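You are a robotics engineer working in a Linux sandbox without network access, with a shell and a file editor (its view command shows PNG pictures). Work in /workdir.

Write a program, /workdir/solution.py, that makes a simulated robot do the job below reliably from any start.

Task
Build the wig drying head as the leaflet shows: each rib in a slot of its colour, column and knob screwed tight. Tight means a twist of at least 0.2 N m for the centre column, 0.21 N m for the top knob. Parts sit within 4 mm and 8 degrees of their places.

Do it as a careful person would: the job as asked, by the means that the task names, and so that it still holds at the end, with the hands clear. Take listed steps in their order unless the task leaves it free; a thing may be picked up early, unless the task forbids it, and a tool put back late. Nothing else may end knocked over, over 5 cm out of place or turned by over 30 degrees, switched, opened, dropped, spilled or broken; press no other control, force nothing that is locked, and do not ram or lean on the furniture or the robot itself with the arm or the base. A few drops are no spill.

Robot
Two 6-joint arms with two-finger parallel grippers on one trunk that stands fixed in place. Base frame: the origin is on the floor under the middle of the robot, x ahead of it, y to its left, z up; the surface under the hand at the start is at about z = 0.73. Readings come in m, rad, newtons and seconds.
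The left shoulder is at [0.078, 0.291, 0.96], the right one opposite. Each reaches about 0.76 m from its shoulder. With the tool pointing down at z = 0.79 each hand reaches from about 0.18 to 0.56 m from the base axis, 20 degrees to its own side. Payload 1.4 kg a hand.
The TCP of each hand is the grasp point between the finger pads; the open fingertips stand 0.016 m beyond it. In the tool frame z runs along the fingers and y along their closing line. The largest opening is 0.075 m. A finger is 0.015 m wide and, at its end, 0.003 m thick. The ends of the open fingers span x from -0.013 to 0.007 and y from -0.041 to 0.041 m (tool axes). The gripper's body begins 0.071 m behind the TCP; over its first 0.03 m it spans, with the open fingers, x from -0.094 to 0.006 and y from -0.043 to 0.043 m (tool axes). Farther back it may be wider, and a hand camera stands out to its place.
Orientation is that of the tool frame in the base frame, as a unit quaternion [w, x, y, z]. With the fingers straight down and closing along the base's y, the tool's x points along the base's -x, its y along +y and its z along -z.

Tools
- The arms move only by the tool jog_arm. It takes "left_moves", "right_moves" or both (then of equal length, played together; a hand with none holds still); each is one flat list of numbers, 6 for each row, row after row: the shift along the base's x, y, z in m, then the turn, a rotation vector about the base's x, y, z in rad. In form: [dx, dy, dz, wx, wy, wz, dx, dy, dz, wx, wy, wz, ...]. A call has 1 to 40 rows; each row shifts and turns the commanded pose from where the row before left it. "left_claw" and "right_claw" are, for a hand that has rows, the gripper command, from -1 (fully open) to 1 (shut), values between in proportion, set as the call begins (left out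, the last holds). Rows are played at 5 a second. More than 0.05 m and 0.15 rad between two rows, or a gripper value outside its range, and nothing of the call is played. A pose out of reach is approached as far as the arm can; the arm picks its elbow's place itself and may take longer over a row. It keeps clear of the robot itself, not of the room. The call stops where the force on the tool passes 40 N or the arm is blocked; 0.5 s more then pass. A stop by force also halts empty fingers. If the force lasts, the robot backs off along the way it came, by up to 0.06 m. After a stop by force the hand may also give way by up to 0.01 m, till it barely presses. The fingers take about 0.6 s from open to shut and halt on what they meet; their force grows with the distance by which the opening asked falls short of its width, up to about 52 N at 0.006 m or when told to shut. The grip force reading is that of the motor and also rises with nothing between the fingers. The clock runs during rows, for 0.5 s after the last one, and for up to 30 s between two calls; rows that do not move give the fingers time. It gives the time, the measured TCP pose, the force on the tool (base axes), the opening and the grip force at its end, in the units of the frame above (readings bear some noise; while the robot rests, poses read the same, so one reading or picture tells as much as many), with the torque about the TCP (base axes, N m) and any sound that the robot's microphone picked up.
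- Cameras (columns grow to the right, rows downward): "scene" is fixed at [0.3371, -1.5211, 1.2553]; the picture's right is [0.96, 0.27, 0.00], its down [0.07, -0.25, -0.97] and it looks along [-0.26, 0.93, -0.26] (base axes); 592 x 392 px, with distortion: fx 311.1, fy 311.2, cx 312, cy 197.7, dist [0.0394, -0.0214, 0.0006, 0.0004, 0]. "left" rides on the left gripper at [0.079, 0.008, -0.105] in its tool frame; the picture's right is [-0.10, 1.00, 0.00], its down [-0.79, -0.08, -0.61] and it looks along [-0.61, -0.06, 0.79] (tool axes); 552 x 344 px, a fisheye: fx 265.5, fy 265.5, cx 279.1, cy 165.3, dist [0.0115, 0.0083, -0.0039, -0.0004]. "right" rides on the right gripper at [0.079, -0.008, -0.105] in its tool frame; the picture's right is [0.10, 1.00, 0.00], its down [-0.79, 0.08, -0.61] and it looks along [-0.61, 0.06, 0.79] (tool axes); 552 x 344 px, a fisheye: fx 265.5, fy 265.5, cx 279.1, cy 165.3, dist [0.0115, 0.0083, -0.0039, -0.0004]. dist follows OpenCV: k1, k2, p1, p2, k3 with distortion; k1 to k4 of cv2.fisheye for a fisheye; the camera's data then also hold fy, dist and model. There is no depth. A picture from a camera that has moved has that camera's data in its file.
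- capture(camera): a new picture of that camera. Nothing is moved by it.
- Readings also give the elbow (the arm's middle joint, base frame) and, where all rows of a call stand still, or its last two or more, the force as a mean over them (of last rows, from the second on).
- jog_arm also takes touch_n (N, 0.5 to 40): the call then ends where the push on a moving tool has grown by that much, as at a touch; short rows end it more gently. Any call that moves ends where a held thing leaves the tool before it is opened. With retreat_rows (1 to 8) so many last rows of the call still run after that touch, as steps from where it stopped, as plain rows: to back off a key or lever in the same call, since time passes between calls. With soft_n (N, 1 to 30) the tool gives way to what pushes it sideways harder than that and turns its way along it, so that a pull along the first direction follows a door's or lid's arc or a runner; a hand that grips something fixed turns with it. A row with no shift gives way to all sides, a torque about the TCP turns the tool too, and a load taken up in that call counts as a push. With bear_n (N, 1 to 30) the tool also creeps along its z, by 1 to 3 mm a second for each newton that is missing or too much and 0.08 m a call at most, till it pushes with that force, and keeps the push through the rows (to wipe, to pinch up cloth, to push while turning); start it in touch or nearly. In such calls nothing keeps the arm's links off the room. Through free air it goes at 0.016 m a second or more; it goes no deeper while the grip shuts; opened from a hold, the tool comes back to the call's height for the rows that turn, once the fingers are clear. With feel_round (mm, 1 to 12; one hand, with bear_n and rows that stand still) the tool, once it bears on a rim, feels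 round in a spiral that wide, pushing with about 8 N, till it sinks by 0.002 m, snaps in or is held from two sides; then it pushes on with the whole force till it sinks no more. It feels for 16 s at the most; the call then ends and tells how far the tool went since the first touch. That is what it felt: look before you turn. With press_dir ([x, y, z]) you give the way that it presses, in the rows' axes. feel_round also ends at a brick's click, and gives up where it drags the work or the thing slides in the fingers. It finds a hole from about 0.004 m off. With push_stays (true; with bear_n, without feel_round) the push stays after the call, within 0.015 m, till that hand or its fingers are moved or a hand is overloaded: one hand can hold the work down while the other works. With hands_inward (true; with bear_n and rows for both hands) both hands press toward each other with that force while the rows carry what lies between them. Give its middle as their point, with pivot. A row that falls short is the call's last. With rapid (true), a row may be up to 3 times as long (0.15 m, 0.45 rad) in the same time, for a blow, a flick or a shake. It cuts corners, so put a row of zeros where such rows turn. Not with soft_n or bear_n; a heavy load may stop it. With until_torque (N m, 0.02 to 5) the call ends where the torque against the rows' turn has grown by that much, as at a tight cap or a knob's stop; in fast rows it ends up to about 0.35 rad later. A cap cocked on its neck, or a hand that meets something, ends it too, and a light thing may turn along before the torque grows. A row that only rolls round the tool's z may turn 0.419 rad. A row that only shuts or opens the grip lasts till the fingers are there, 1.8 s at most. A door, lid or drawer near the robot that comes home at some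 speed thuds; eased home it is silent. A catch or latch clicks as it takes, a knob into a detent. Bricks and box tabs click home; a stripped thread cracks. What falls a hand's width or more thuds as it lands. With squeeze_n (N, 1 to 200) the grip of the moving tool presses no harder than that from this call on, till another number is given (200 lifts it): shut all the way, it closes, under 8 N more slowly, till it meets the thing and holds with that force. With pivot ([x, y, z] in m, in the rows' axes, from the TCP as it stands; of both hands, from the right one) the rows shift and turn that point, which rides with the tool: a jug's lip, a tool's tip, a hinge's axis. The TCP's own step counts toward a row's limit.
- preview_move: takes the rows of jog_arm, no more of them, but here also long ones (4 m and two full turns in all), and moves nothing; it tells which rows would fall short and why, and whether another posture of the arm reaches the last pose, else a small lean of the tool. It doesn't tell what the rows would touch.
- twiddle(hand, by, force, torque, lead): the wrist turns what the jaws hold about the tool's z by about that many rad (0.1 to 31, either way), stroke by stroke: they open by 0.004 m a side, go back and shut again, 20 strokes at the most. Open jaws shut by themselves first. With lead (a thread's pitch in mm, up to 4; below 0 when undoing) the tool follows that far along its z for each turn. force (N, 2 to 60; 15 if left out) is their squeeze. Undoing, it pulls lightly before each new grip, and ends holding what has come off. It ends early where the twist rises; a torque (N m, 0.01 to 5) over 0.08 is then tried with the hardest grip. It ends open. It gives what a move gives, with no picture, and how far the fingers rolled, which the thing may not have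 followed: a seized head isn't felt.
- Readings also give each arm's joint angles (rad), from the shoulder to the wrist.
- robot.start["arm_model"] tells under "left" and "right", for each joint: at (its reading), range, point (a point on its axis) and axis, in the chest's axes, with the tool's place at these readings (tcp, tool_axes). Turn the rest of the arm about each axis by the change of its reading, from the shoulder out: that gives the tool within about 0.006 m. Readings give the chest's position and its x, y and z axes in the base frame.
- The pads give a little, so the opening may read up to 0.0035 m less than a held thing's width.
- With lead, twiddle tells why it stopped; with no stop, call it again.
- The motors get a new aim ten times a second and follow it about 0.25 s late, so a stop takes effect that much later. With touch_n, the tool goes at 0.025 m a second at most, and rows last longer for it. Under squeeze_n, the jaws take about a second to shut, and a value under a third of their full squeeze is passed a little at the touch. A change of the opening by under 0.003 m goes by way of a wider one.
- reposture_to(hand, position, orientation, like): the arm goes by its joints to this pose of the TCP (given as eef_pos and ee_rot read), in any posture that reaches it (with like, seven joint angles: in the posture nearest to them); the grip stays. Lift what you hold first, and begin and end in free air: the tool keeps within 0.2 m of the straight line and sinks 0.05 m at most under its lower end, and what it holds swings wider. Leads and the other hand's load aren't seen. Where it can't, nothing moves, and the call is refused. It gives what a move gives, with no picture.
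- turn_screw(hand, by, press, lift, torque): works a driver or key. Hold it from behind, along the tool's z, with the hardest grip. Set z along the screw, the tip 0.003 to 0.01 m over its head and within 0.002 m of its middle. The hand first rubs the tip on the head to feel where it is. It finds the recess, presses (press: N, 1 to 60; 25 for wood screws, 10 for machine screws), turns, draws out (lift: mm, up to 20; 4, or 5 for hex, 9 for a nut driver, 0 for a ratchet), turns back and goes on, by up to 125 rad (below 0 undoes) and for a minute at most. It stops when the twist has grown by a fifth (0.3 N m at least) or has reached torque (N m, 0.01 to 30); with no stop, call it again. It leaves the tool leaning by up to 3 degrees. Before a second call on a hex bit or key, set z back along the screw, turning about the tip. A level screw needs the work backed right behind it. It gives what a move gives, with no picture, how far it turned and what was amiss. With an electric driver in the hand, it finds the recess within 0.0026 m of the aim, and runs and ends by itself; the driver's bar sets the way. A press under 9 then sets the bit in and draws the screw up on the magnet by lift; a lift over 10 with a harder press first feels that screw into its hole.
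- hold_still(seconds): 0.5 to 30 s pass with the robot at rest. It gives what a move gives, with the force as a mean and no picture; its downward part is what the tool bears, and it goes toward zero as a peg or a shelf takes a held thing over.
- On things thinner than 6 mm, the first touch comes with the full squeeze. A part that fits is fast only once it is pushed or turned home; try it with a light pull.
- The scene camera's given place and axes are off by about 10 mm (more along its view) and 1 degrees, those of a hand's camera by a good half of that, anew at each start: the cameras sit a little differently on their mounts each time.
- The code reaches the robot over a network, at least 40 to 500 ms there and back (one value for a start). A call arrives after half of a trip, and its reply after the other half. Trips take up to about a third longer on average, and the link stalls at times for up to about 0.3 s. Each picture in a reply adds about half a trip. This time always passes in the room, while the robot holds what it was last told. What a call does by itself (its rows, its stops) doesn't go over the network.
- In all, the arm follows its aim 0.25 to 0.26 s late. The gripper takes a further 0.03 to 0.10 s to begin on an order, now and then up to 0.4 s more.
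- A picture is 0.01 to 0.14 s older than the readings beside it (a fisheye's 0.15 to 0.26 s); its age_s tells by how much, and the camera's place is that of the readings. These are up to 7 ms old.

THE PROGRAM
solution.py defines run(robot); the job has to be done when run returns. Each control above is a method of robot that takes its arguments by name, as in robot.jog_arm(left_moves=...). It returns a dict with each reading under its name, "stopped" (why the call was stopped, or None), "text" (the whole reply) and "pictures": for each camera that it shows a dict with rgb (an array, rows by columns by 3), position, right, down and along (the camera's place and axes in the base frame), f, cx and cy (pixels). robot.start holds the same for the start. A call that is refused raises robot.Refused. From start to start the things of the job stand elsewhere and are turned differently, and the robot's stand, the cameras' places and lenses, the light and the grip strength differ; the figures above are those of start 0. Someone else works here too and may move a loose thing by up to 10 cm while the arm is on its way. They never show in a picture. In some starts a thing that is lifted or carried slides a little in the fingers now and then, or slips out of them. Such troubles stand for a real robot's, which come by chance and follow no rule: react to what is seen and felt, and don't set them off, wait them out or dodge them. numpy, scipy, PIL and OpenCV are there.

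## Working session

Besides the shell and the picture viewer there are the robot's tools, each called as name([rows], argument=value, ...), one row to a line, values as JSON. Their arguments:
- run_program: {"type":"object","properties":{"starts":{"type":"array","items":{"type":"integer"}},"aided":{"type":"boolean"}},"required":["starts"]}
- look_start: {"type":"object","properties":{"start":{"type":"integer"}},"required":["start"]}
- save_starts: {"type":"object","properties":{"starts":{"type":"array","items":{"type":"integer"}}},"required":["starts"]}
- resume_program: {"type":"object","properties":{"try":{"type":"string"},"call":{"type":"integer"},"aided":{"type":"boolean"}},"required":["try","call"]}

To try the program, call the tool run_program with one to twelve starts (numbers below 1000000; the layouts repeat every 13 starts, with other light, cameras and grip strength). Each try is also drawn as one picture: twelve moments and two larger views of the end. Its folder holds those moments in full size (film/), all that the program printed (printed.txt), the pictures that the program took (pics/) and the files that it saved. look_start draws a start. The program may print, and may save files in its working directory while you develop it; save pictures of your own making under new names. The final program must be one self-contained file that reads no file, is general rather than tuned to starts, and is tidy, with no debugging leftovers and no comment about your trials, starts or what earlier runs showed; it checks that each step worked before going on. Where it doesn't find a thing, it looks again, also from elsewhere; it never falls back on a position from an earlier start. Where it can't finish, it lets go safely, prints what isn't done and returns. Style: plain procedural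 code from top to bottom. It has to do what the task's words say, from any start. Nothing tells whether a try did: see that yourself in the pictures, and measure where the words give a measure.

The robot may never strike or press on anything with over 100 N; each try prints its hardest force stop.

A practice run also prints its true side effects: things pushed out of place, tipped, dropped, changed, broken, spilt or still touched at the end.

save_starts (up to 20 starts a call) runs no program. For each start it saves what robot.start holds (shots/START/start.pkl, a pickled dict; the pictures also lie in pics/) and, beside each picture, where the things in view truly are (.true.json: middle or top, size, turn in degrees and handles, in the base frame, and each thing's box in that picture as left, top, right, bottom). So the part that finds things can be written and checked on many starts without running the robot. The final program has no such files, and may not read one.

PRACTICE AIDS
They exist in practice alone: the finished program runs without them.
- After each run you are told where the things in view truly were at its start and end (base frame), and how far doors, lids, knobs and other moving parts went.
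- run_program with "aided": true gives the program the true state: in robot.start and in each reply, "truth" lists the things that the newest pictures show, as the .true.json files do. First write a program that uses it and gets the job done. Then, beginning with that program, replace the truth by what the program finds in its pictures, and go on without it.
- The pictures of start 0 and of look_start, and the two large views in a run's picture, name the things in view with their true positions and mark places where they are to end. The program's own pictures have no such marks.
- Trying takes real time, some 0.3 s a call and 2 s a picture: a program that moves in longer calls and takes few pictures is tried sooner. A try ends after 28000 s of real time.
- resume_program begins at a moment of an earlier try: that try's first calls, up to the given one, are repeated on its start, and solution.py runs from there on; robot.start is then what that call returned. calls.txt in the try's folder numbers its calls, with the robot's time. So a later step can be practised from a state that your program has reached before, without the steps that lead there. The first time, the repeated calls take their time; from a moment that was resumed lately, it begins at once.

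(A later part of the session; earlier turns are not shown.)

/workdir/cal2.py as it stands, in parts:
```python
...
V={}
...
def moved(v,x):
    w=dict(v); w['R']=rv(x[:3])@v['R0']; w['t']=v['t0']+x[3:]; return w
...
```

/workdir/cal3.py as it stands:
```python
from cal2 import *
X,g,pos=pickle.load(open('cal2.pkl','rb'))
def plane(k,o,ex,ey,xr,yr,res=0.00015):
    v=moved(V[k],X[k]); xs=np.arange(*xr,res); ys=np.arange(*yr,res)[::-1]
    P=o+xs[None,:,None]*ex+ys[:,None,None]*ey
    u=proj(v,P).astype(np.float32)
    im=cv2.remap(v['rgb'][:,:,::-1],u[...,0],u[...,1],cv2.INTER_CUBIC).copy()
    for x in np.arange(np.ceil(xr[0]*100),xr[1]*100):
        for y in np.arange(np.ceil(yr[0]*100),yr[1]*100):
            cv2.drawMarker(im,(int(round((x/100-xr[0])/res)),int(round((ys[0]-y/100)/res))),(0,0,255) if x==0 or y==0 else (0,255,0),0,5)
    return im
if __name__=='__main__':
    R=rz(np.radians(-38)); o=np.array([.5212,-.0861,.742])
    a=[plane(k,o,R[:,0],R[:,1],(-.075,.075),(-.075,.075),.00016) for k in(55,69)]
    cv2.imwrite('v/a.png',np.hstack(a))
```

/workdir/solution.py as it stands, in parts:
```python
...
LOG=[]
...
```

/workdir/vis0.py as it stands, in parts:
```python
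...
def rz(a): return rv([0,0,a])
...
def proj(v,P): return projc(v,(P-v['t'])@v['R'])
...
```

View /workdir/v/a.png

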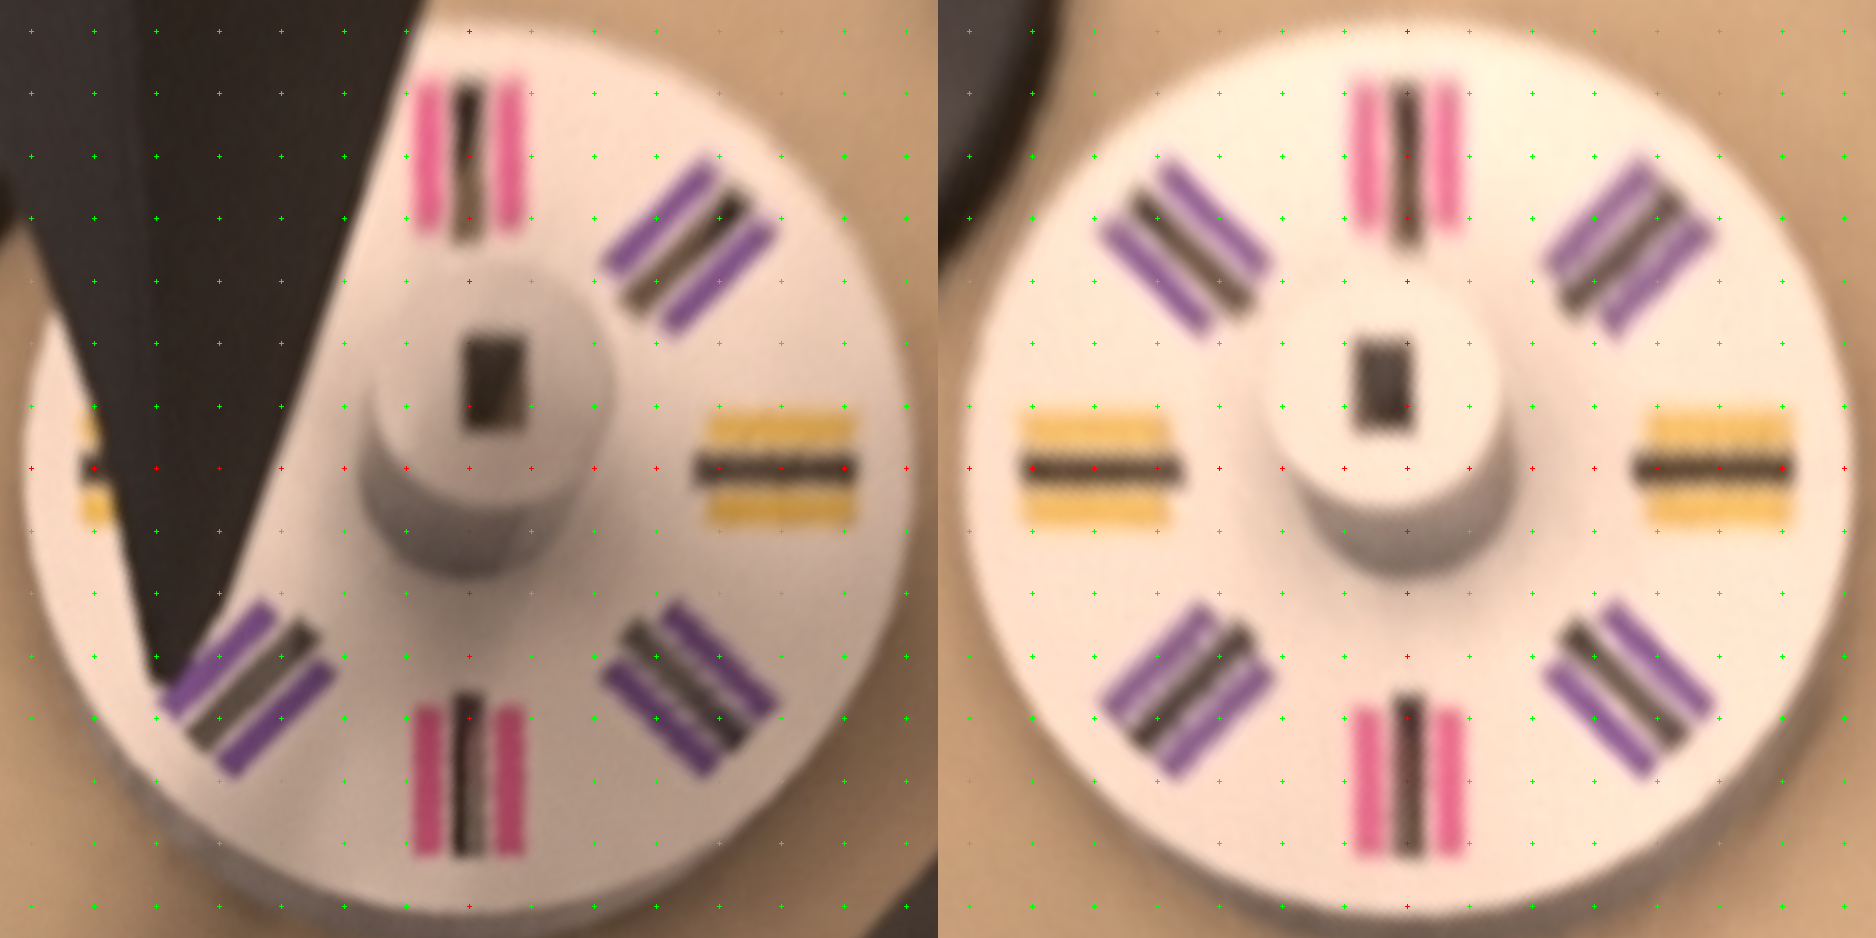

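```bash
cd /workdir; cat > lib1.py <<'E'
import numpy as np, cv2, pickle, time
from scipy.spatial.transform import Rotation as Rot
def rv(v): return Rot.from_rotvec(v).as_matrix()
def lg(R): return Rot.from_matrix(R).as_rotvec()
DOWN=np.array([[-1,0,0],[0,1,0],[0,0,-1.]])
def tool(yaw,pitch=0,roll=0):
    return rv([0,0,np.radians(yaw)])@rv([0,-np.radians(pitch),0])@rv([np.radians(roll),0,0])@DOWN
def pose(r,h):
    w,x,y,z=r[h+'_ee_rot']
    return np.array(r[h+'_eef_pos']),Rot.from_quat([x,y,z,w]).as_matrix()
G={}; CMD={}; LOG=[]
def begin(robot):
    G['robot']=robot; keep(robot.start,'start')
    for h in('left','right'): CMD[h]=pose(robot.start,h)
def keep(r,tag):
    G['r']=r; r=dict(r); r['cmd']=dict(CMD); LOG.append((tag,r)); return r
def dump(): pickle.dump(LOG,open('log.pkl','wb'))
def extra(r):
    return [l for l in r['text'].split('\n') if not l.startswith(('left_','right_','chest','clock','left joints','right joints'))]
def report(r,h,tag):
    p1,R1=pose(r,h); p,R=CMD[h]
    print(len(LOG)-1,tag,h,'t',r['clock'],'p',p1,'d',np.round((p1-p)*1000,1),np.round(np.degrees(lg(R1@R.T)),1),'F',r[h+'_ft_force'],'T',r[h+'_torque'],'op',r[h+'_opening'],r[h+'_finger_force'],r['stopped'] or '',*extra(r))
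def goto(h,p,R=None,tag='',step=0.04,claw=None,still=0,**kw):
    p0,R0=CMD[h]; R=R0 if R is None else R
    d=np.array(p)-p0; w=lg(R@R0.T)
    n=max(1,int(np.ceil(max(np.linalg.norm(d)/step,np.linalg.norm(w)/0.13))))
    rows=list(np.r_[d/n,w/n])*n+[0]*6*still
    if claw is not None: kw[h+'_claw']=claw
    r=G['robot'].jog_arm(**{h+'_moves':[float(x) for x in rows]},**kw)
    CMD[h]=(np.array(p,float),R); keep(r,tag); report(r,h,tag)
    if r['stopped'] or 'bear_n' in kw: CMD[h]=pose(r,h)
    return r
def by(h,d,w=(0,0,0),**kw): return goto(h,CMD[h][0]+d,rv(w)@CMD[h][1],**kw)
def grip(h,width,**kw): return by(h,[0,0,0],claw=float(np.clip(1-2*width/.075,-1,1)),tag='grip',**kw)
def settle(h,p,R,n=4,tag='settle',tol=0.001):
    for i in range(n):
        p1,R1=pose(G['r'],h)
        if np.linalg.norm(p-p1)<tol and np.linalg.norm(lg(R@R1.T))<0.008: break
        by(h,(p-p1)*.9,lg(R@R1.T)*.9,tag=tag)
CAM={'left':np.array([0.079,0.008,-0.105]),'right':np.array([0.079,-0.008,-0.105])}
def look_pose(h,target,yaw,pitch,dist,up=20):
    R=tool(yaw,pitch); a=np.radians(37.7-up)
    c=np.array(target)-R@np.array([-np.sin(a),0,np.cos(a)])*dist
    return c-R@CAM[h],R
def snap(h,tag=''):
    r=dict(G['robot'].capture(camera=h)); r['state']={k:v for k,v in G['r'].items() if k not in('pictures','text','truth')}
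    LOG.append((tag,r)); print(len(LOG)-1,'snap',tag,h); return r
def truth(r,name):
    return [t for t in r['truth'] if t['name']==name]
E
cat lib1.py > solution.py; cat >> solution.py <<'E'
def run(robot):
    begin(robot)
    goto('left',[0.36,0.05,0.90],tool(-30,0))
    goto('right',[0.56,-0.25,0.95],tool(0,25))
    for h in('left','right'):
        for w in(0.075,0.05,0.025,0.012,0.0):
            grip(h,w,still=2); r=snap(h,'f')
        grip(h,.075)
    print(r['truth'])
    goto('left',[0.36,0.05,0.90],tool(-30,20))
    for ax in (2,0,1):
        e=np.eye(3)[ax]*0.001
        for s in [2]*8+[-2]*12+[1]*8:
            by('left',e*s,tag=f'ax{ax} {s}')
    for i in range(4):
        r=keep(robot.hold_still(seconds=5),'hold'); report(r,'left','hold')
    dump()
E
```

```text
(no output)
```

run_program(starts=[0], aided=true)

```text
start 0: the program ran to its end; ended at 123 s after 113 calls; force stops 0; side effects: none; picture: runs/004_start0/film.png
truly, at the start (base frame, m): iron foot middle [0.476, 0.07, 0.786], turned -19.0 degrees; drip dish middle [0.254, 0.158, 0.739], turned -55.0 degrees; neck sleeve middle [0.234, 0.305, 0.75], turned -81.0 degrees; slotted hub middle [0.471, -0.155, 0.743], turned -39.0 degrees; narrow rib middle [0.359, 0.293, 0.8], turned 20.0 degrees; medium rib middle [0.332, 0.379, 0.8], turned 20.0 degrees; wide rib middle [0.352, 0.339, 0.8], turned 20.0 degrees; medium rib middle [0.379, 0.252, 0.8], turned 20.0 degrees; narrow rib middle [0.721, -0.094, 0.8], turned 43.0 degrees; medium rib middle [0.693, -0.058, 0.8], turned 43.0 degrees; wide rib middle [0.789, -0.153, 0.8], turned 43.0 degrees; medium rib middle [0.755, -0.124, 0.8], turned 43.0 degrees; crown ring middle [0.66, -0.273, 0.736], turned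 -22.0 degrees; centre column middle [0.519, -0.297, 0.791], turned -68.0 degrees; top knob middle [0.177, 0.419, 0.739], turned -21.0 degrees; rib holder middle [0.358, 0.317, 0.739], turned -70.0 degrees
truly, at the end (base frame, m): iron foot middle [0.476, 0.07, 0.786], turned -19.0 degrees; drip dish middle [0.254, 0.158, 0.739], turned -55.0 degrees; neck sleeve middle [0.234, 0.305, 0.75], turned -81.0 degrees; slotted hub middle [0.471, -0.155, 0.743], turned -39.0 degrees; narrow rib middle [0.359, 0.293, 0.8], turned 20.0 degrees; medium rib middle [0.332, 0.379, 0.8], turned 20.0 degrees; wide rib middle [0.352, 0.339, 0.8], turned 20.0 degrees; medium rib middle [0.379, 0.252, 0.8], turned 20.0 degrees; narrow rib middle [0.721, -0.094, 0.8], turned 43.0 degrees; medium rib middle [0.693, -0.058, 0.8], turned 43.0 degrees; wide rib middle [0.789, -0.153, 0.8], turned 43.0 degrees; medium rib middle [0.755, -0.124, 0.8], turned 43.0 degrees; crown ring middle [0.66, -0.273, 0.736], turned -22.0 degrees; centre column middle [0.519, -0.297, 0.791], turned -68.0 degrees; rib holder middle [0.358, 0.317, 0.739], turned -70.0 degrees; rib holder middle [0.742, -0.105, 0.739], turned -47.0 degrees
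 88.7 p [0.3592 0.0552 0.901 ] d [-0.8  3.2  1. ] [-0.2 -0.1 -0.2] F [-3.1, 3.2, -0.4] T [-0.01, 0.02, -0.06] op 0.0748 0.1 
97 ax1 -2 left t 89.6 p [0.36   0.053  0.9008] d [0.  3.  0.8] [-0.3 -0.2 -0.2] F [-2.8, 3.5, -0.8] T [-0.03, -0.01, -0.01] op 0.0748 0.1 
98 ax1 -2 left t 90.5 p [0.3595 0.0503 0.901 ] d [-0.5  2.3  1. ] [-0.4 -0.1 -0.2] F [-1.2, 2.0, -0.4] T [-0.05, -0.01, -0.03] op 0.0748 0.0 
99 ax1 -2 left t 91.4 p [0.359  0.0485 0.9012] d [-1.   2.5  1.2] [-0.5 -0.2 -0.2] F [-2.5, 3.0, -0.9] T [-0.04, -0.04, -0.07] op 0.0748 0.0 
100 ax1 -2 left t 92.3 p [0.3594 0.0459 0.9013] d [-0.6  1.9  1.3] [-0.5 -0.2 -0.2] F [-4.0, 4.4, -1.3] T [-0.04, -0.01, -0.07] op 0.0748 0.1 
101 ax1 -2 left t 93.2 p [0.3589 0.0443 0.9019] d [-1.1  2.3  1.9] [-0.5 -0.  -0.2] F [-2.1, 2.8, -1.2] T [-0.05, 0.0, -0.06] op 0.0748 0.0 
102 ax1 1 left t 94.0 p [0.3589 0.0443 0.9019] d [-1.1  1.3  1.9] [-0.5 -0.2 -0.2] F [-2.4, 2.6, -1.1] T [-0.03, 0.0, -0.06] op 0.0748 0.2 
103 ax1 1 left t 95.0 p [0.359  0.0443 0.9019] d [-1.   0.3  1.9] [-0.5 -0.2 -0.2] F [-1.8, 1.8, -0.3] T [-0.02, 0.01, -0.05] op 0.0748 0.0 
104 ax1 1 left t 95.8 p [0.3595 0.0448 0.9017] d [-0.5 -0.2  1.7] [-0.5 -0.1 -0.1] F [-1.2, 1.4, 0.1] T [-0.01, 0.03, -0.02] op 0.0748 0.1 
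105 ax1 1 left t 96.7 p [0.3595 0.0448 0.9017] d [-0.5 -1.2  1.7] [-0.5 -0.1 -0.1] F [-1.0, 1.4, 0.0] T [-0.01, -0.02, -0.02] op 0.0748 0.1 
106 ax1 1 left t 97.6 p [0.3599 0.0454 0.9017] d [-0.1 -1.6  1.7] [-0.5 -0.1 -0.1] F [0.7, -1.0, 0.5] T [-0.03, 0.02, 0.02] op 0.0748 0.0 
107 ax1 1 left t 98.5 p [0.3602 0.0459 0.9017] d [ 0.2 -2.1  1.7] [-0.5 -0.1 -0.1] F [1.2, -1.8, -0.1] T [-0.04, 0.01, 0.03] op 0.0748 0.0 
108 ax1 1 left t 99.4 p [0.3601 0.0459 0.9016] d [ 0.1 -3.1  1.6] [-0.5 -0.  -0.1] F [1.5, -0.7, 0.1] T [0.0, 0.01, 0.04] op 0.0748 0.0 
109 ax1 1 left t 100.3 p [0.3603 0.0468 0.9009] d [ 0.3 -3.2  0.9] [-0.4 -0.   0. ] F [1.2, -1.7, 1.1] T [0.0, 0.03, 0.0] op 0.0748 0.0 
110 hold left t 106.0 p [0.3602 0.0472 0.9007] d [ 0.2 -2.8  0.7] [-0.4 -0.   0. ] F [0.7, -1.5, 0.1] T [0.0, 0.03, 0.06] op 0.0748 0.2 
111 hold left t 111.7 p [0.3599 0.0479 0.9004] d [-0.1 -2.1  0.4] [-0.3  0.   0.1] F [-0.1, -1.8, 0.7] T [-0.01, 0.03, 0.0] op 0.0748 0.0 
112 hold left t 117.4 p [0.3598 0.0481 0.9002] d [-0.2 -1.9  0.2] [-0.3  0.   0.1] F [0.5, -2.2, 0.2] T [-0.01, 0.02, 0.03] op 0.0748 0.0 
113 hold left t 123.1 p [0.3598 0.0484 0.9   ] d [-0.2 -1.6  0. ] [-0.2  0.2  0.1] F [0.2, -0.6, 0.8] T [-0.03, 0.0, 0.01] op 0.0748 0.0
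```

```bash
cd /workdir; cut -c1-150 runs/004_start0/printed.txt
```

```text
1  left t 1.4 p [0.3603 0.0526 0.9023] d [0.3 2.6 2.3] [ 0.2 -0.1  0.6] F [-5.8, 5.3, -1.6] T [0.0, 0.01, 0.02] op 0.0752 0.1 
2  right t 3.8 p [ 0.5549 -0.2484  0.9529] d [-5.1  1.6  2.9] [-0.2  0.4 -0. ] F [-9.3, -0.8, -3.6] T [0.0, 0.04, -0.01] op 0.075 0.0 
3 grip left t 5.0 p [0.3604 0.0521 0.9023] d [0.4 2.1 2.3] [ 0.1 -0.   0.6] F [-3.8, 3.9, -1.0] T [0.0, 0.0, 0.02] op 0.0752 0.1 
4 snap f left
5 grip left t 6.8 p [0.3605 0.0518 0.902 ] d [0.5 1.8 2. ] [0.1 0.1 0.6] F [-4.1, 3.6, -0.5] T [0.03, 0.04, 0.02] op 0.0499 0.1 
6 snap f left
7 grip left t 8.6 p [0.3613 0.0514 0.9017] d [1.3 1.4 1.7] [ 0.1 -0.   0.6] F [-4.1, 2.9, -0.7] T [-0.04, 0.0, 0.04] op 0.0249 0.1 
8 snap f left
9 grip left t 10.4 p [0.3615 0.0513 0.9017] d [1.5 1.3 1.7] [ 0.1 -0.1  0.6] F [-1.0, 1.9, 0.2] T [0.04, 0.01, 0.04] op 0.0121 0.1 
10 snap f left
11 grip left t 12.4 p [0.3615 0.0511 0.9017] d [1.5 1.1 1.7] [ 0.1 -0.1  0.6] F [-2.0, 1.5, 0.5] T [0.03, 0.03, 0.03] op 0.0 40.2 
12 snap f left
13 grip left t 13.9 p [0.3615 0.0511 0.9017] d [1.5 1.1 1.7] [ 0.1 -0.1  0.3] F [-2.2, 3.3, -0.1] T [0.04, 0.0, 0.04] op 0.0748 0.0 
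14 grip right t 15.2 p [ 0.5564 -0.2491  0.9529] d [-3.6  0.9  2.9] [-0.2  0.3 -0.2] F [-6.2, -0.6, -0.7] T [0.0, 0.01, -0.06] op 0.075 0.1 
15 snap f right
16 grip right t 17.0 p [ 0.5585 -0.249   0.9537] d [-1.5  1.   3.7] [-0.2 -0.3 -0. ] F [-0.7, 0.7, -0.6] T [0.02, 0.01, -0.01] op 0.0503 0.0 
17 snap f right
18 grip right t 18.8 p [ 0.5586 -0.2489  0.9537] d [-1.4  1.1  3.7] [-0.2 -0.3 -0. ] F [0.7, -0.6, 1.1] T [-0.03, 0.05, 0.0] op 0.0249 0.0 
19 snap f right
20 grip right t 20.6 p [ 0.5586 -0.2489  0.9537] d [-1.4  1.1  3.7] [-0.2 -0.3 -0. ] F [-0.2, 0.9, 1.8] T [0.02, 0.04, -0.01] op 0.0118 0.0 
21 snap f right
22 grip right t 22.3 p [ 0.5585 -0.2488  0.9535] d [-1.5  1.2  3.5] [ 0.  -0.2 -0.1] F [0.1, 0.8, -0.1] T [0.02, 0.02, -0.02] op 0.0001 39.9 
23 snap f right
24 grip right t 23.9 p [ 0.5591 -0.249   0.9537] d [-0.9  1.   3.7] [-0.1 -0.3 -0.1] F [1.1, -0.4, 1.2] T [0.01, 0.04, -0.01] op 0.075 0.1 
[{'name': 'iron foot', 'centre': [0.476, 0.07, 0.786], 'size': [0.144, 0.144, 0.112], 'yaw': -19.0, 'tilt': 0, 'foot_top_z': [0.73, 0.842]}, {'name': 
25  left t 25.2 p [0.3613 0.0504 0.8974] d [ 1.3  0.4 -2.6] [ 0.1  0.7 -0.1] F [4.1, -2.8, 1.4] T [0.03, 0.11, -0.01] op 0.0748 0.0 
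26 ax2 2 left t 26.1 p [0.3612 0.0504 0.8973] d [ 1.2  0.4 -4.7] [ 0.1  0.7 -0.1] F [2.8, -1.1, 0.6] T [0.0, 0.07, -0.01] op 0.0748 0.1 
27 ax2 2 left t 27.0 p [0.3614 0.0498 0.8994] d [ 1.4 -0.2 -4.6] [-0.1  0.5 -0.2] F [0.7, 0.6, -1.5] T [-0.06, -0.02, -0.02] op 0.0748 0.0 
28 ax2 2 left t 27.9 p [0.3606 0.0507 0.9002] d [ 0.6  0.7 -5.8] [ 0.   0.6 -0.1] F [0.8, -0.3, -1.2] T [-0.02, 0.01, -0.02] op 0.0748 0.0 
29 ax2 2 left t 28.8 p [0.3594 0.0512 0.9003] d [-0.6  1.2 -7.7] [ 0.2  0.7 -0. ] F [4.2, -2.5, -1.0] T [-0.07, 0.02, -0.04] op 0.0748 0.0 
30 ax2 2 left t 29.7 p [0.3584 0.0523 0.9011] d [-1.6  2.3 -8.9] [ 0.4  1.  -0.1] F [-0.1, 0.5, -2.3] T [-0.05, -0.01, -0.02] op 0.0748 0.0 
31 ax2 2 left t 30.6 p [0.3579 0.0524 0.9037] d [-2.1  2.4 -8.3] [ 0.4  1.1 -0.1] F [-0.9, 2.2, -3.2] T [-0.05, -0.03, -0.03] op 0.0748 0.1 
32 ax2 2 left t 31.5 p [0.3582 0.0519 0.9056] d [-1.8  1.9 -8.4] [ 0.3  1.  -0.1] F [1.5, -1.6, -0.9] T [0.0, 0.01, -0.03] op 0.0748 0.0 
33 ax2 2 left t 32.4 p [0.358 0.052 0.907] d [-2.  2. -9.] [ 0.4  1.1 -0.1] F [0.0, 0.4, -1.2] T [-0.06, 0.02, -0.03] op 0.0748 0.2 
34 ax2 -2 left t 33.3 p [0.358  0.0519 0.9071] d [-2.   1.9 -6.9] [ 0.3  1.  -0.1] F [1.2, -0.2, -1.3] T [-0.02, 0.02, -0.04] op 0.0748 0.0 
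35 ax2 -2 left t 34.2 p [0.358  0.0519 0.9071] d [-2.   1.9 -4.9] [ 0.3  1.  -0.1] F [1.7, -1.1, -0.1] T [0.02, 0.1, -0.05] op 0.0748 0.1 
36 ax2 -2 left t 35.1 p [0.3588 0.051  0.907 ] d [-1.2  1.  -3. ] [ 0.2  0.7 -0.1] F [0.0, 1.1, -0.7] T [0.01, 0.04, -0.05] op 0.0748 0.0 
37 ax2 -2 left t 36.0 p [0.3598 0.0502 0.9073] d [-0.2  0.2 -0.7] [-0.1  0.5 -0.2] F [1.9, -2.3, 1.0] T [-0.03, 0.04, -0.04] op 0.0748 0.0 
38 ax2 -2 left t 36.8 p [0.3603 0.0497 0.9059] d [ 0.3 -0.3 -0.1] [-0.1  0.3 -0.2] F [-1.3, 2.0, -0.3] T [-0.01, 0.06, -0.05] op 0.0748 0.1 
39 ax2 -2 left t 37.7 p [0.361  0.0495 0.9058] d [ 1.  -0.5  1.8] [-0.3  0.2 -0.2] F [1.8, -1.4, 0.3] T [0.0, 0.09, 0.0] op 0.0748 0.2 
40 ax2 -2 left t 38.6 p [0.361  0.0497 0.9042] d [ 1.  -0.3  2.2] [-0.3  0.2 -0.2] F [1.3, -0.5, 2.1] T [-0.03, 0.04, -0.02] op 0.0748 0.1 
41 ax2 -2 left t 39.5 p [0.3613 0.0493 0.9029] d [ 1.3 -0.7  2.9] [-0.5 -0.  -0.1] F [0.8, -0.9, 2.1] T [0.0, 0.03, -0.04] op 0.0748 0.1 
42 ax2 -2 left t 40.4 p [0.3604 0.0497 0.9003] d [ 0.4 -0.3  2.3] [-0.5 -0.  -0.1] F [2.3, -1.5, 1.6] T [0.02, 0.04, -0.05] op 0.0748 0.1 
43 ax2 -2 left t 41.3 p [0.3607 0.0494 0.9001] d [ 0.7 -0.6  4.1] [-0.5 -0.  -0.1] F [0.3, 0.6, 1.7] T [0.02, 0.06, -0.02] op 0.0748 0.0 
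44 ax2 -2 left t 42.2 p [0.3607 0.0495 0.8989] d [ 0.7 -0.5  4.9] [-0.5 -0.1 -0.1] F [0.9, 0.3, 2.7] T [-0.01, 0.05, -0.04] op 0.0748 0.1 
45 ax2 -2 left t 43.1 p [0.3604 0.0491 0.8976] d [ 0.4 -0.9  5.6] [-0.5 -0.1 -0.1] F [1.0, -0.9, 1.4] T [0.01, 0.01, -0.01] op 0.0748 0.0 
46 ax2 1 left t 44.0 p [0.3603 0.0491 0.8975] d [ 0.3 -0.9  4.5] [-0.5 -0.1 -0.1] F [1.2, -0.4, 1.7] T [0.04, 0.05, 0.01] op 0.0748 0.1 
47 ax2 1 left t 44.9 p [0.3604 0.0493 0.8975] d [ 0.4 -0.7  3.5] [-0.5 -0.1 -0.1] F [0.2, 0.5, 1.2] T [0.0, 0.04, -0.04] op 0.0748 0.0 
48 ax2 1 left t 45.8 p [0.3605 0.0493 0.8975] d [ 0.5 -0.7  2.5] [-0.5 -0.1 -0.1] F [-0.8, 1.6, 0.3] T [-0.05, -0.01, -0.01] op 0.0748 0.0 
49 ax2 1 left t 46.6 p [0.3605 0.0494 0.8976] d [ 0.5 -0.6  1.6] [-0.5 -0.1 -0.1] F [-0.4, 0.7, -0.5] T [-0.02, -0.04, -0.03] op 0.0748 0.1 
50 ax2 1 left t 47.5 p [0.3605 0.0494 0.8976] d [ 0.5 -0.6  0.6] [-0.5 -0.1 -0.1] F [0.3, 0.7, -0.1] T [-0.03, -0.03, -0.03] op 0.0748 0.0 
51 ax2 1 left t 48.4 p [0.3603 0.0498 0.8975] d [ 0.3 -0.2 -0.5] [-0.5 -0.  -0.1] F [-0.7, 1.3, -0.8] T [-0.03, -0.02, -0.05] op 0.0748 0.0 
52 ax2 1 left t 49.3 p [0.3598 0.0501 0.8975] d [-0.2  0.1 -1.5] [-0.4  0.1 -0.1] F [-0.6, 0.5, -1.0] T [-0.01, -0.01, -0.07] op 0.0748 0.1 
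53 ax2 1 left t 50.2 p [0.3593 0.0505 0.8977] d [-0.7  0.5 -2.3] [-0.3  0.2 -0.2] F [-1.7, 1.8, -1.2] T [-0.06, -0.04, -0.05] op 0.0748 0.1 
54 ax0 2 left t 51.1 p [0.3597 0.0505 0.8981] d [-2.3  0.5 -1.9] [-0.3  0.2 -0.2] F [-1.3, 1.6, -1.3] T [-0.03, -0.01, -0.03] op 0.0748 0.1 
55 ax0 2 left t 52.0 p [0.3623 0.0496 0.9006] d [-1.7 -0.4  0.6] [-0.5 -0.1 -0.1] F [-3.5, 2.0, -1.8] T [-0.05, -0.01, 0.01] op 0.0748 0.1 
56 ax0 2 left t 52.9 p [0.3636 0.0489 0.9009] d [-2.4 -1.1  0.9] [-0.5 -0.1 -0.1] F [-3.7, 3.0, -1.5] T [-0.06, -0.03, 0.0] op 0.0748 0.2 
57 ax0 2 left t 53.8 p [0.3651 0.0487 0.9009] d [-2.9 -1.3  0.9] [-0.5 -0.1 -0.1] F [-2.5, 2.0, -1.0] T [-0.04, 0.02, 0.02] op 0.0748 0.0 
58 ax0 2 left t 54.7 p [0.3671 0.0486 0.9012] d [-2.9 -1.4  1.2] [-0.5 -0.1 -0.1] F [-4.4, 1.5, -0.7] T [-0.06, -0.01, 0.01] op 0.0748 0.0 
59 ax0 2 left t 55.6 p [0.3692 0.049  0.9014] d [-2.8 -1.   1.4] [-0.5 -0.3  0.2] F [-3.5, 1.2, -0.7] T [-0.05, -0.03, 0.03] op 0.0748 0.1 
60 ax0 2 left t 56.5 p [0.3712 0.0491 0.9015] d [-2.8 -0.9  1.5] [-0.4 -0.3  0. ] F [-3.0, 1.8, -0.9] T [0.03, -0.03, 0.02] op 0.0748 0.0 
61 ax0 2 left t 57.4 p [0.3732 0.0497 0.9014] d [-2.8 -0.3  1.4] [-0.4 -0.3  0.2] F [-3.2, 2.5, -2.3] T [0.01, -0.07, 0.04] op 0.0748 0.0 
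62 ax0 -2 left t 58.3 p [0.3732 0.0496 0.9014] d [-0.8 -0.4  1.4] [-0.4 -0.3  0.2] F [-3.6, 0.4, -0.8] T [-0.02, 0.0, 0.01] op 0.0748 0.1 
63 ax0 -2 left t 59.2 p [0.3725 0.0488 0.9014] d [ 0.5 -1.2  1.4] [-0.4 -0.3  0. ] F [0.1, -0.1, 0.6] T [-0.01, 0.0, -0.04] op 0.0748 0.1 
64 ax0 -2 left t 60.1 p [0.3723 0.0486 0.9015] d [ 2.3 -1.4  1.5] [-0.4 -0.3 -0.1] F [0.7, -1.5, -0.6] T [-0.02, 0.01, -0.02] op 0.0748 0.0 
65 ax0 -2 left t 61.0 p [0.3701 0.0492 0.8995] d [ 2.1 -0.8 -0.5] [-0.1  0.1 -0. ] F [3.4, -2.4, 1.4] T [0.03, 0.05, -0.01] op 0.0748 0.1 
66 ax0 -2 left t 61.9 p [0.3684 0.0504 0.898 ] d [ 2.4  0.4 -2. ] [ 0.1  0.3 -0.1] F [4.2, -3.3, 1.0] T [-0.01, 0.01, -0.02] op 0.0748 0.1 
67 ax0 -2 left t 62.8 p [0.3654 0.051  0.8965] d [ 1.4  1.  -3.5] [ 0.2  0.5 -0.1] F [2.9, -1.9, -0.5] T [0.02, 0.04, -0.06] op 0.0748 0.1 
68 ax0 -2 left t 63.7 p [0.3627 0.0509 0.8971] d [ 0.7  0.9 -2.9] [ 0.2  0.5 -0.1] F [3.9, -2.0, 0.8] T [0.05, 0.01, -0.03] op 0.0748 0.0 
69 ax0 -2 left t 64.6 p [0.3602 0.0507 0.8969] d [ 0.2  0.7 -3.1] [ 0.2  0.7 -0.1] F [3.6, -2.5, 0.5] T [0.01, 0.05, -0.02] op 0.0748 0.0 
70 ax0 -2 left t 65.5 p [0.3581 0.051  0.8964] d [ 0.1  1.  -3.6] [ 0.2  0.7 -0.1] F [2.9, -2.1, -0.3] T [0.02, 0.07, -0.03] op 0.0748 0.0 
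71 ax0 -2 left t 66.3 p [0.3562 0.051  0.8972] d [ 0.2  1.  -2.8] [ 0.2  0.7 -0.2] F [2.8, -0.9, -0.3] T [0.0, 0.01, -0.04] op 0.0748 0.0 
72 ax0 -2 left t 67.2 p [0.3542 0.0509 0.8969] d [ 0.2  0.9 -3.1] [ 0.2  0.7 -0.2] F [2.8, -2.2, 1.2] T [-0.01, 0.01, -0.03] op 0.0748 0.0 
73 ax0 -2 left t 68.1 p [0.3519 0.0512 0.8972] d [-0.1  1.2 -2.8] [ 0.2  0.7 -0.2] F [5.4, -3.2, 0.4] T [-0.01, 0.08, -0.06] op 0.0748 0.0 
74 ax0 1 left t 69.0 p [0.352  0.0514 0.8969] d [-1.   1.4 -3.1] [ 0.2  0.7 -0.1] F [1.5, -1.4, 0.2] T [0.03, 0.05, -0.01] op 0.0748 0.0 
75 ax0 1 left t 69.9 p [0.3519 0.0512 0.8969] d [-2.1  1.2 -3.1] [ 0.2  0.7 -0.2] F [0.4, 0.5, -0.3] T [-0.02, 0.07, -0.02] op 0.0748 0.1 
76 ax0 1 left t 70.8 p [0.3519 0.0512 0.8969] d [-3.1  1.2 -3.1] [ 0.2  0.7 -0.2] F [-0.7, 0.9, -0.3] T [-0.05, 0.05, -0.02] op 0.0748 0.0 
77 ax0 1 left t 71.7 p [0.3528 0.052  0.8968] d [-3.2  2.  -3.2] [ 0.2  0.7 -0. ] F [0.1, 0.6, 0.3] T [0.01, -0.01, 0.01] op 0.0748 0.1 
78 ax0 1 left t 72.6 p [0.3528 0.0518 0.8968] d [-4.2  1.8 -3.2] [ 0.2  0.7 -0. ] F [-0.8, 1.4, -0.5] T [0.01, 0.01, -0.02] op 0.0748 0.1 
79 ax0 1 left t 73.5 p [0.3533 0.0521 0.897 ] d [-4.7  2.1 -3. ] [ 0.2  0.7 -0. ] F [-2.2, 1.4, -1.2] T [0.01, 0.04, -0.01] op 0.0748 0.1 
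80 ax0 1 left t 74.4 p [0.3546 0.0508 0.8986] d [-4.4  0.8 -1.4] [-0.   0.5 -0. ] F [-2.6, 2.1, -0.5] T [0.01, 0.05, 0.02] op 0.0748 0.0 
81 ax0 1 left t 75.3 p [0.3549 0.051  0.8987] d [-5.1  1.  -1.3] [-0.   0.5 -0. ] F [-2.4, 1.2, -1.4] T [-0.01, 0.01, 0.04] op 0.0748 0.1 
82 ax1 2 left t 76.2 p [0.3559 0.0519 0.8986] d [-4.1 -0.1 -1.4] [-0.   0.5 -0. ] F [-1.2, 0.6, -0.9] T [-0.02, 0.0, 0.08] op 0.0748 0.1 
83 ax1 2 left t 77.1 p [0.3569 0.0534 0.8987] d [-3.1 -0.6 -1.3] [0.1 0.4 0.1] F [-2.1, 0.2, -0.1] T [-0.02, 0.01, 0.05] op 0.0748 0.0 
84 ax1 2 left t 78.0 p [0.3582 0.0554 0.8989] d [-1.8 -0.6 -1.1] [0.2 0.4 0.1] F [2.0, -2.2, 0.1] T [-0.01, 0.03, 0.04] op 0.0748 0.0 
85 ax1 2 left t 78.8 p [0.3588 0.0563 0.8983] d [-1.2 -1.7 -1.7] [0.2 0.4 0.1] F [2.2, -2.9, 0.9] T [0.03, 0.05, 0.01] op 0.0748 0.1 
86 ax1 2 left t 79.7 p [0.3592 0.0594 0.8969] d [-0.8 -0.6 -3.1] [0.3 0.5 0.1] F [3.4, -2.8, 0.3] T [0.01, 0.02, 0.05] op 0.0748 0.0 
87 ax1 2 left t 80.6 p [0.3588 0.0611 0.897 ] d [-1.2 -0.9 -3. ] [0.5 0.6 0.2] F [3.4, -4.4, 0.7] T [0.05, 0.05, 0.04] op 0.0748 0.0 
88 ax1 2 left t 81.5 p [0.3598 0.0629 0.8976] d [-0.2 -1.1 -2.4] [0.4 0.4 0.2] F [3.2, -2.5, -0.3] T [0.06, 0.0, 0.04] op 0.0748 0.1 
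89 ax1 2 left t 82.4 p [0.3593 0.0655 0.8974] d [-0.7 -0.5 -2.6] [0.5 0.6 0.2] F [3.4, -1.5, 0.5] T [0.04, 0.01, 0.02] op 0.0748 0.1 
90 ax1 -2 left t 83.3 p [0.3589 0.065  0.8973] d [-1.1  1.  -2.7] [0.5 0.6 0. ] F [0.8, -0.8, 0.0] T [0.05, -0.01, -0.01] op 0.0748 0.0 
91 ax1 -2 left t 84.2 p [0.3584 0.0645 0.8973] d [-1.6  2.5 -2.7] [ 0.5  0.5 -0.1] F [0.4, 0.6, -0.6] T [0.03, -0.01, 0.02] op 0.0748 0.0 
92 ax1 -2 left t 85.1 p [0.3581 0.0638 0.8974] d [-1.9  3.8 -2.6] [ 0.5  0.4 -0.1] F [0.1, 0.0, -1.1] T [0.03, 0.06, -0.04] op 0.0748 0.1 
93 ax1 -2 left t 86.0 p [0.3579 0.0632 0.8974] d [-2.1  5.2 -2.6] [ 0.5  0.4 -0.1] F [-1.1, 1.9, -0.9] T [0.01, 0.01, -0.01] op 0.0748 0.1 
94 ax1 -2 left t 86.9 p [0.3592 0.0597 0.9003] d [-0.8  3.7  0.3] [ 0.  -0.  -0.1] F [-3.7, 4.3, -1.2] T [-0.01, 0.0, -0.04] op 0.0748 0.1 
95 ax1 -2 left t 87.8 p [0.3586 0.0577 0.9001] d [-1.4  3.7  0.1] [ 0.  -0.  -0.1] F [-1.8, 2.6, -0.8] T [0.04, 0.0, -0.05] op 0.0748 0.0 
96 ax1 -2 left t 88.7 p [0.3592 0.0552 0.901 ] d [-0.8  3.2  1. ] [-0.2 -0.1 -0.2] F [-3.1, 3.2, -0.4] T [-0.01, 0.02, -0.06] op 0.0748 0.1 
97 ax1 -2 left t 89.6 p [0.36   0.053  0.9008] d [0.  3.  0.8] [-0.3 -0.2 -0.2] F [-2.8, 3.5, -0.8] T [-0.03, -0.01, -0.01] op 0.0748 0.1 
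98 ax1 -2 left t 90.5 p [0.3595 0.0503 0.901 ] d [-0.5  2.3  1. ] [-0.4 -0.1 -0.2] F [-1.2, 2.0, -0.4] T [-0.05, -0.01, -0.03] op 0.0748 0.0 
99 ax1 -2 left t 91.4 p [0.359  0.0485 0.9012] d [-1.   2.5  1.2] [-0.5 -0.2 -0.2] F [-2.5, 3.0, -0.9] T [-0.04, -0.04, -0.07] op 0.0748 0.0 
100 ax1 -2 left t 92.3 p [0.3594 0.0459 0.9013] d [-0.6  1.9  1.3] [-0.5 -0.2 -0.2] F [-4.0, 4.4, -1.3] T [-0.04, -0.01, -0.07] op 0.0748 0.1 
101 ax1 -2 left t 93.2 p [0.3589 0.0443 0.9019] d [-1.1  2.3  1.9] [-0.5 -0.  -0.2] F [-2.1, 2.8, -1.2] T [-0.05, 0.0, -0.06] op 0.0748 0.0 
102 ax1 1 left t 94.0 p [0.3589 0.0443 0.9019] d [-1.1  1.3  1.9] [-0.5 -0.2 -0.2] F [-2.4, 2.6, -1.1] T [-0.03, 0.0, -0.06] op 0.0748 0.2 
103 ax1 1 left t 95.0 p [0.359  0.0443 0.9019] d [-1.   0.3  1.9] [-0.5 -0.2 -0.2] F [-1.8, 1.8, -0.3] T [-0.02, 0.01, -0.05] op 0.0748 0.0 
104 ax1 1 left t 95.8 p [0.3595 0.0448 0.9017] d [-0.5 -0.2  1.7] [-0.5 -0.1 -0.1] F [-1.2, 1.4, 0.1] T [-0.01, 0.03, -0.02] op 0.0748 0.1 
105 ax1 1 left t 96.7 p [0.3595 0.0448 0.9017] d [-0.5 -1.2  1.7] [-0.5 -0.1 -0.1] F [-1.0, 1.4, 0.0] T [-0.01, -0.02, -0.02] op 0.0748 0.1 
106 ax1 1 left t 97.6 p [0.3599 0.0454 0.9017] d [-0.1 -1.6  1.7] [-0.5 -0.1 -0.1] F [0.7, -1.0, 0.5] T [-0.03, 0.02, 0.02] op 0.0748 0.0 
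107 ax1 1 left t 98.5 p [0.3602 0.0459 0.9017] d [ 0.2 -2.1  1.7] [-0.5 -0.1 -0.1] F [1.2, -1.8, -0.1] T [-0.04, 0.01, 0.03] op 0.0748 0.0 
108 ax1 1 left t 99.4 p [0.3601 0.0459 0.9016] d [ 0.1 -3.1  1.6] [-0.5 -0.  -0.1] F [1.5, -0.7, 0.1] T [0.0, 0.01, 0.04] op 0.0748 0.0 
109 ax1 1 left t 100.3 p [0.3603 0.0468 0.9009] d [ 0.3 -3.2  0.9] [-0.4 -0.   0. ] F [1.2, -1.7, 1.1] T [0.0, 0.03, 0.0] op 0.0748 0.0 
110 hold left t 106.0 p [0.3602 0.0472 0.9007] d [ 0.2 -2.8  0.7] [-0.4 -0.   0. ] F [0.7, -1.5, 0.1] T [0.0, 0.03, 0.06] op 0.0748 0.2 
111 hold left t 111.7 p [0.3599 0.0479 0.9004] d [-0.1 -2.1  0.4] [-0.3  0.   0.1] F [-0.1, -1.8, 0.7] T [-0.01, 0.03, 0.0] op 0.0748 0.0 
112 hold left t 117.4 p [0.3598 0.0481 0.9002] d [-0.2 -1.9  0.2] [-0.3  0.   0.1] F [0.5, -2.2, 0.2] T [-0.01, 0.02, 0.03] op 0.0748 0.0 
113 hold left t 123.1 p [0.3598 0.0484 0.9   ] d [-0.2 -1.6  0. ] [-0.2  0.2  0.1] F [0.2, -0.6, 0.8] T [-0.03, 0.0, 0.01] op 0.0748 0.0 
```

```bash
cd /workdir; cat > cal4.py <<'E'
from cal3 import *
import cal2
def plane2(k,o,ex,ey,xr,yr,res,gr):
    v=moved(V[k],X[k]); xs=np.arange(*xr,res); ys=np.arange(*yr,res)[::-1]
    P=o+xs[None,:,None]*ex+ys[:,None,None]*ey
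    u=proj(v,P).astype(np.float32)
    im=cv2.remap(v['rgb'][:,:,::-1],u[...,0],u[...,1],cv2.INTER_CUBIC).copy()
    for x in np.arange(np.ceil(xr[0]/gr),xr[1]/gr):
        for y in np.arange(np.ceil(yr[0]/gr),yr[1]/gr):
            cv2.drawMarker(im,(int(round((x*gr-xr[0])/res)),int(round((ys[0]-y*gr)/res))),(0,0,255) if x==0 or y==0 else (0,255,0),0,7)
    return im
a=[plane2(k,np.array([0,0,.73]),np.array([0,-1,0]),np.array([1,0,0]),(-.7,.6),(0,1.0),.0016,.1) for k in(52,69)]
R=rz(np.radians(20)); 
b=[plane2(31,np.array([.332,.379,.736])+R[:,1]*.0025,R[:,0],R[:,2],(-.05,.05),(-.005,.135),.00025,.01)]
R=rz(np.radians(20)); 
b+=[plane2(84,np.array([.379,.252,.736])-R[:,1]*.0025,R[:,0],R[:,2],(-.05,.05),(-.005,.135),.00025,.01)]
b+=[plane2(89,np.array([.379,.252,.736])-R[:,1]*.0025,R[:,0],R[:,2],(-.05,.05),(-.005,.135),.00025,.01)]
R=rz(np.radians(43)); 
b+=[plane2(20,np.array([.693,-.058,.736])+R[:,1]*.0025,R[:,0],R[:,2],(-.05,.05),(-.005,.135),.00025,.01)]
a=np.hstack(a); b=np.hstack(b); b=np.pad(b,((0,0),(0,a.shape[1]-b.shape[1]),(0,0)))
cv2.imwrite('v/a.png',np.vstack([a,b]))
E
python3 cal4.py
```

```text
(no output)
```

View /workdir/v/a.png

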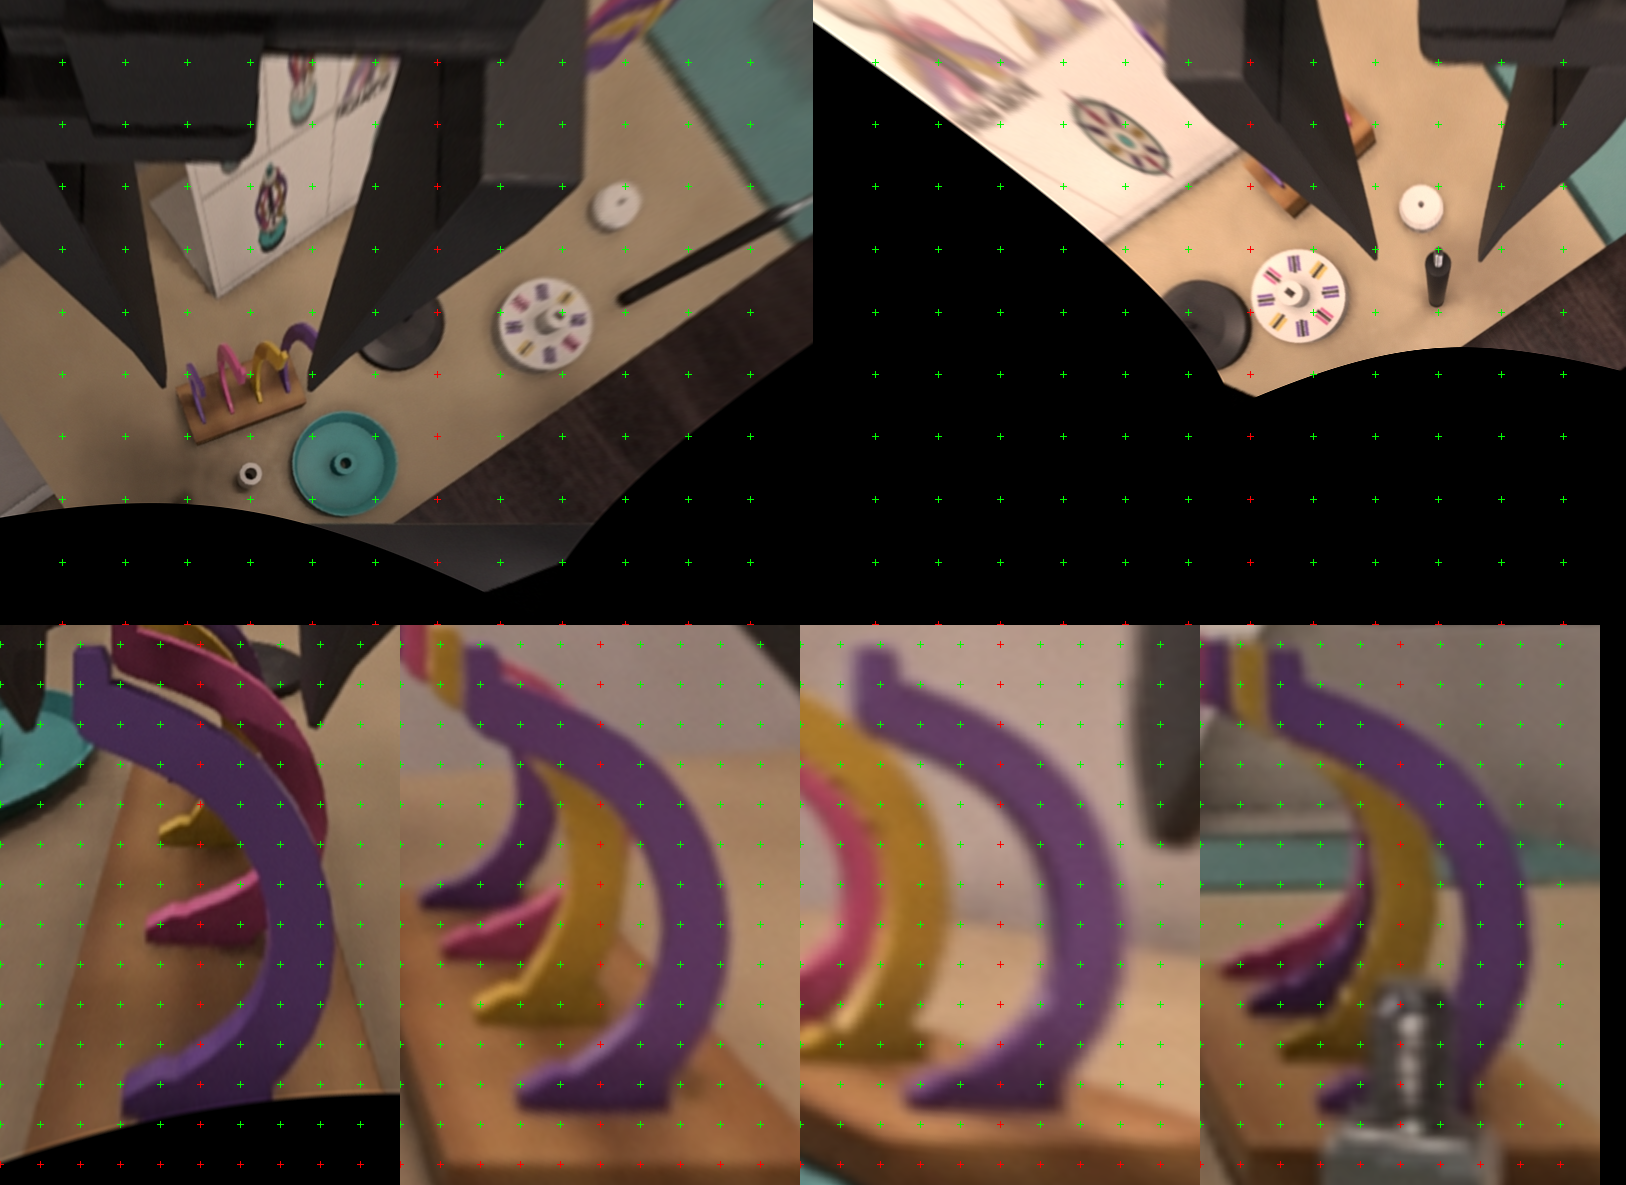

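```bash
cd /workdir; cat >> lib1.py <<'E'
def tr(name,h=None,k=0,r=None):
    r=r or G['r']
    if h: r=snap(h,'tr')
    t=truth(r,name)
    for a in t: print('   truth',name,a['centre'],a['yaw'],a['tilt'],a['foot_top_z'])
    return np.array(t[k]['centre']) if t else None
E
cat lib1.py > solution.py; cat >> solution.py <<'E'
def run(robot):
    begin(robot)
    L='left'
    goto('right',[0.30,-0.25,1.0],tool(30,20))
    R=tool(-19,25)
    goto(L,[0.43,0.085,0.90],R,claw=0)
    goto(L,[0.476,0.072,0.80],R,step=0.02); settle(L,np.array([0.476,0.072,0.80]),R)
    snap(L,'post')
    grip(L,0,still=4); tr('iron foot',L)
    by(L,[0,0,0.02],tag='lift',step=.01,still=3); tr('iron foot')
    by(L,[0,0,0.02],tag='lift',step=.01,still=3); tr('iron foot',L)
    goto(L,[0.34,0.0,0.84],tool(-45,25),step=.015,still=3); tr('iron foot',L)
    goto(L,[0.34,0.0,0.80],tool(-45,25),step=.01,still=3); tr('iron foot')
    grip(L,.06,still=2); by(L,[-.02,.02,.11]); f=tr('iron foot',L)
    # sleeve
    R=tool(-60,15)
    goto(L,[0.234,0.305,0.90],R,claw=-.6); tr('neck sleeve',L)
    goto(L,[0.232,0.305,0.765],R,step=.02); settle(L,np.array([0.232,0.305,0.765]),R); snap(L,'sleeve')
    grip(L,0,still=4); by(L,[0,0,.13],step=.02); s=tr('neck sleeve',L)
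    goto(L,[f[0],f[1],0.90],tool(-45,15)); tr('neck sleeve',L)
    p,R=look_pose('right',[f[0],f[1],.83],45,30,.2,15)
    goto('right',p,R); snap('right','obs')
    dump()
E
```

```text
(no output)
```

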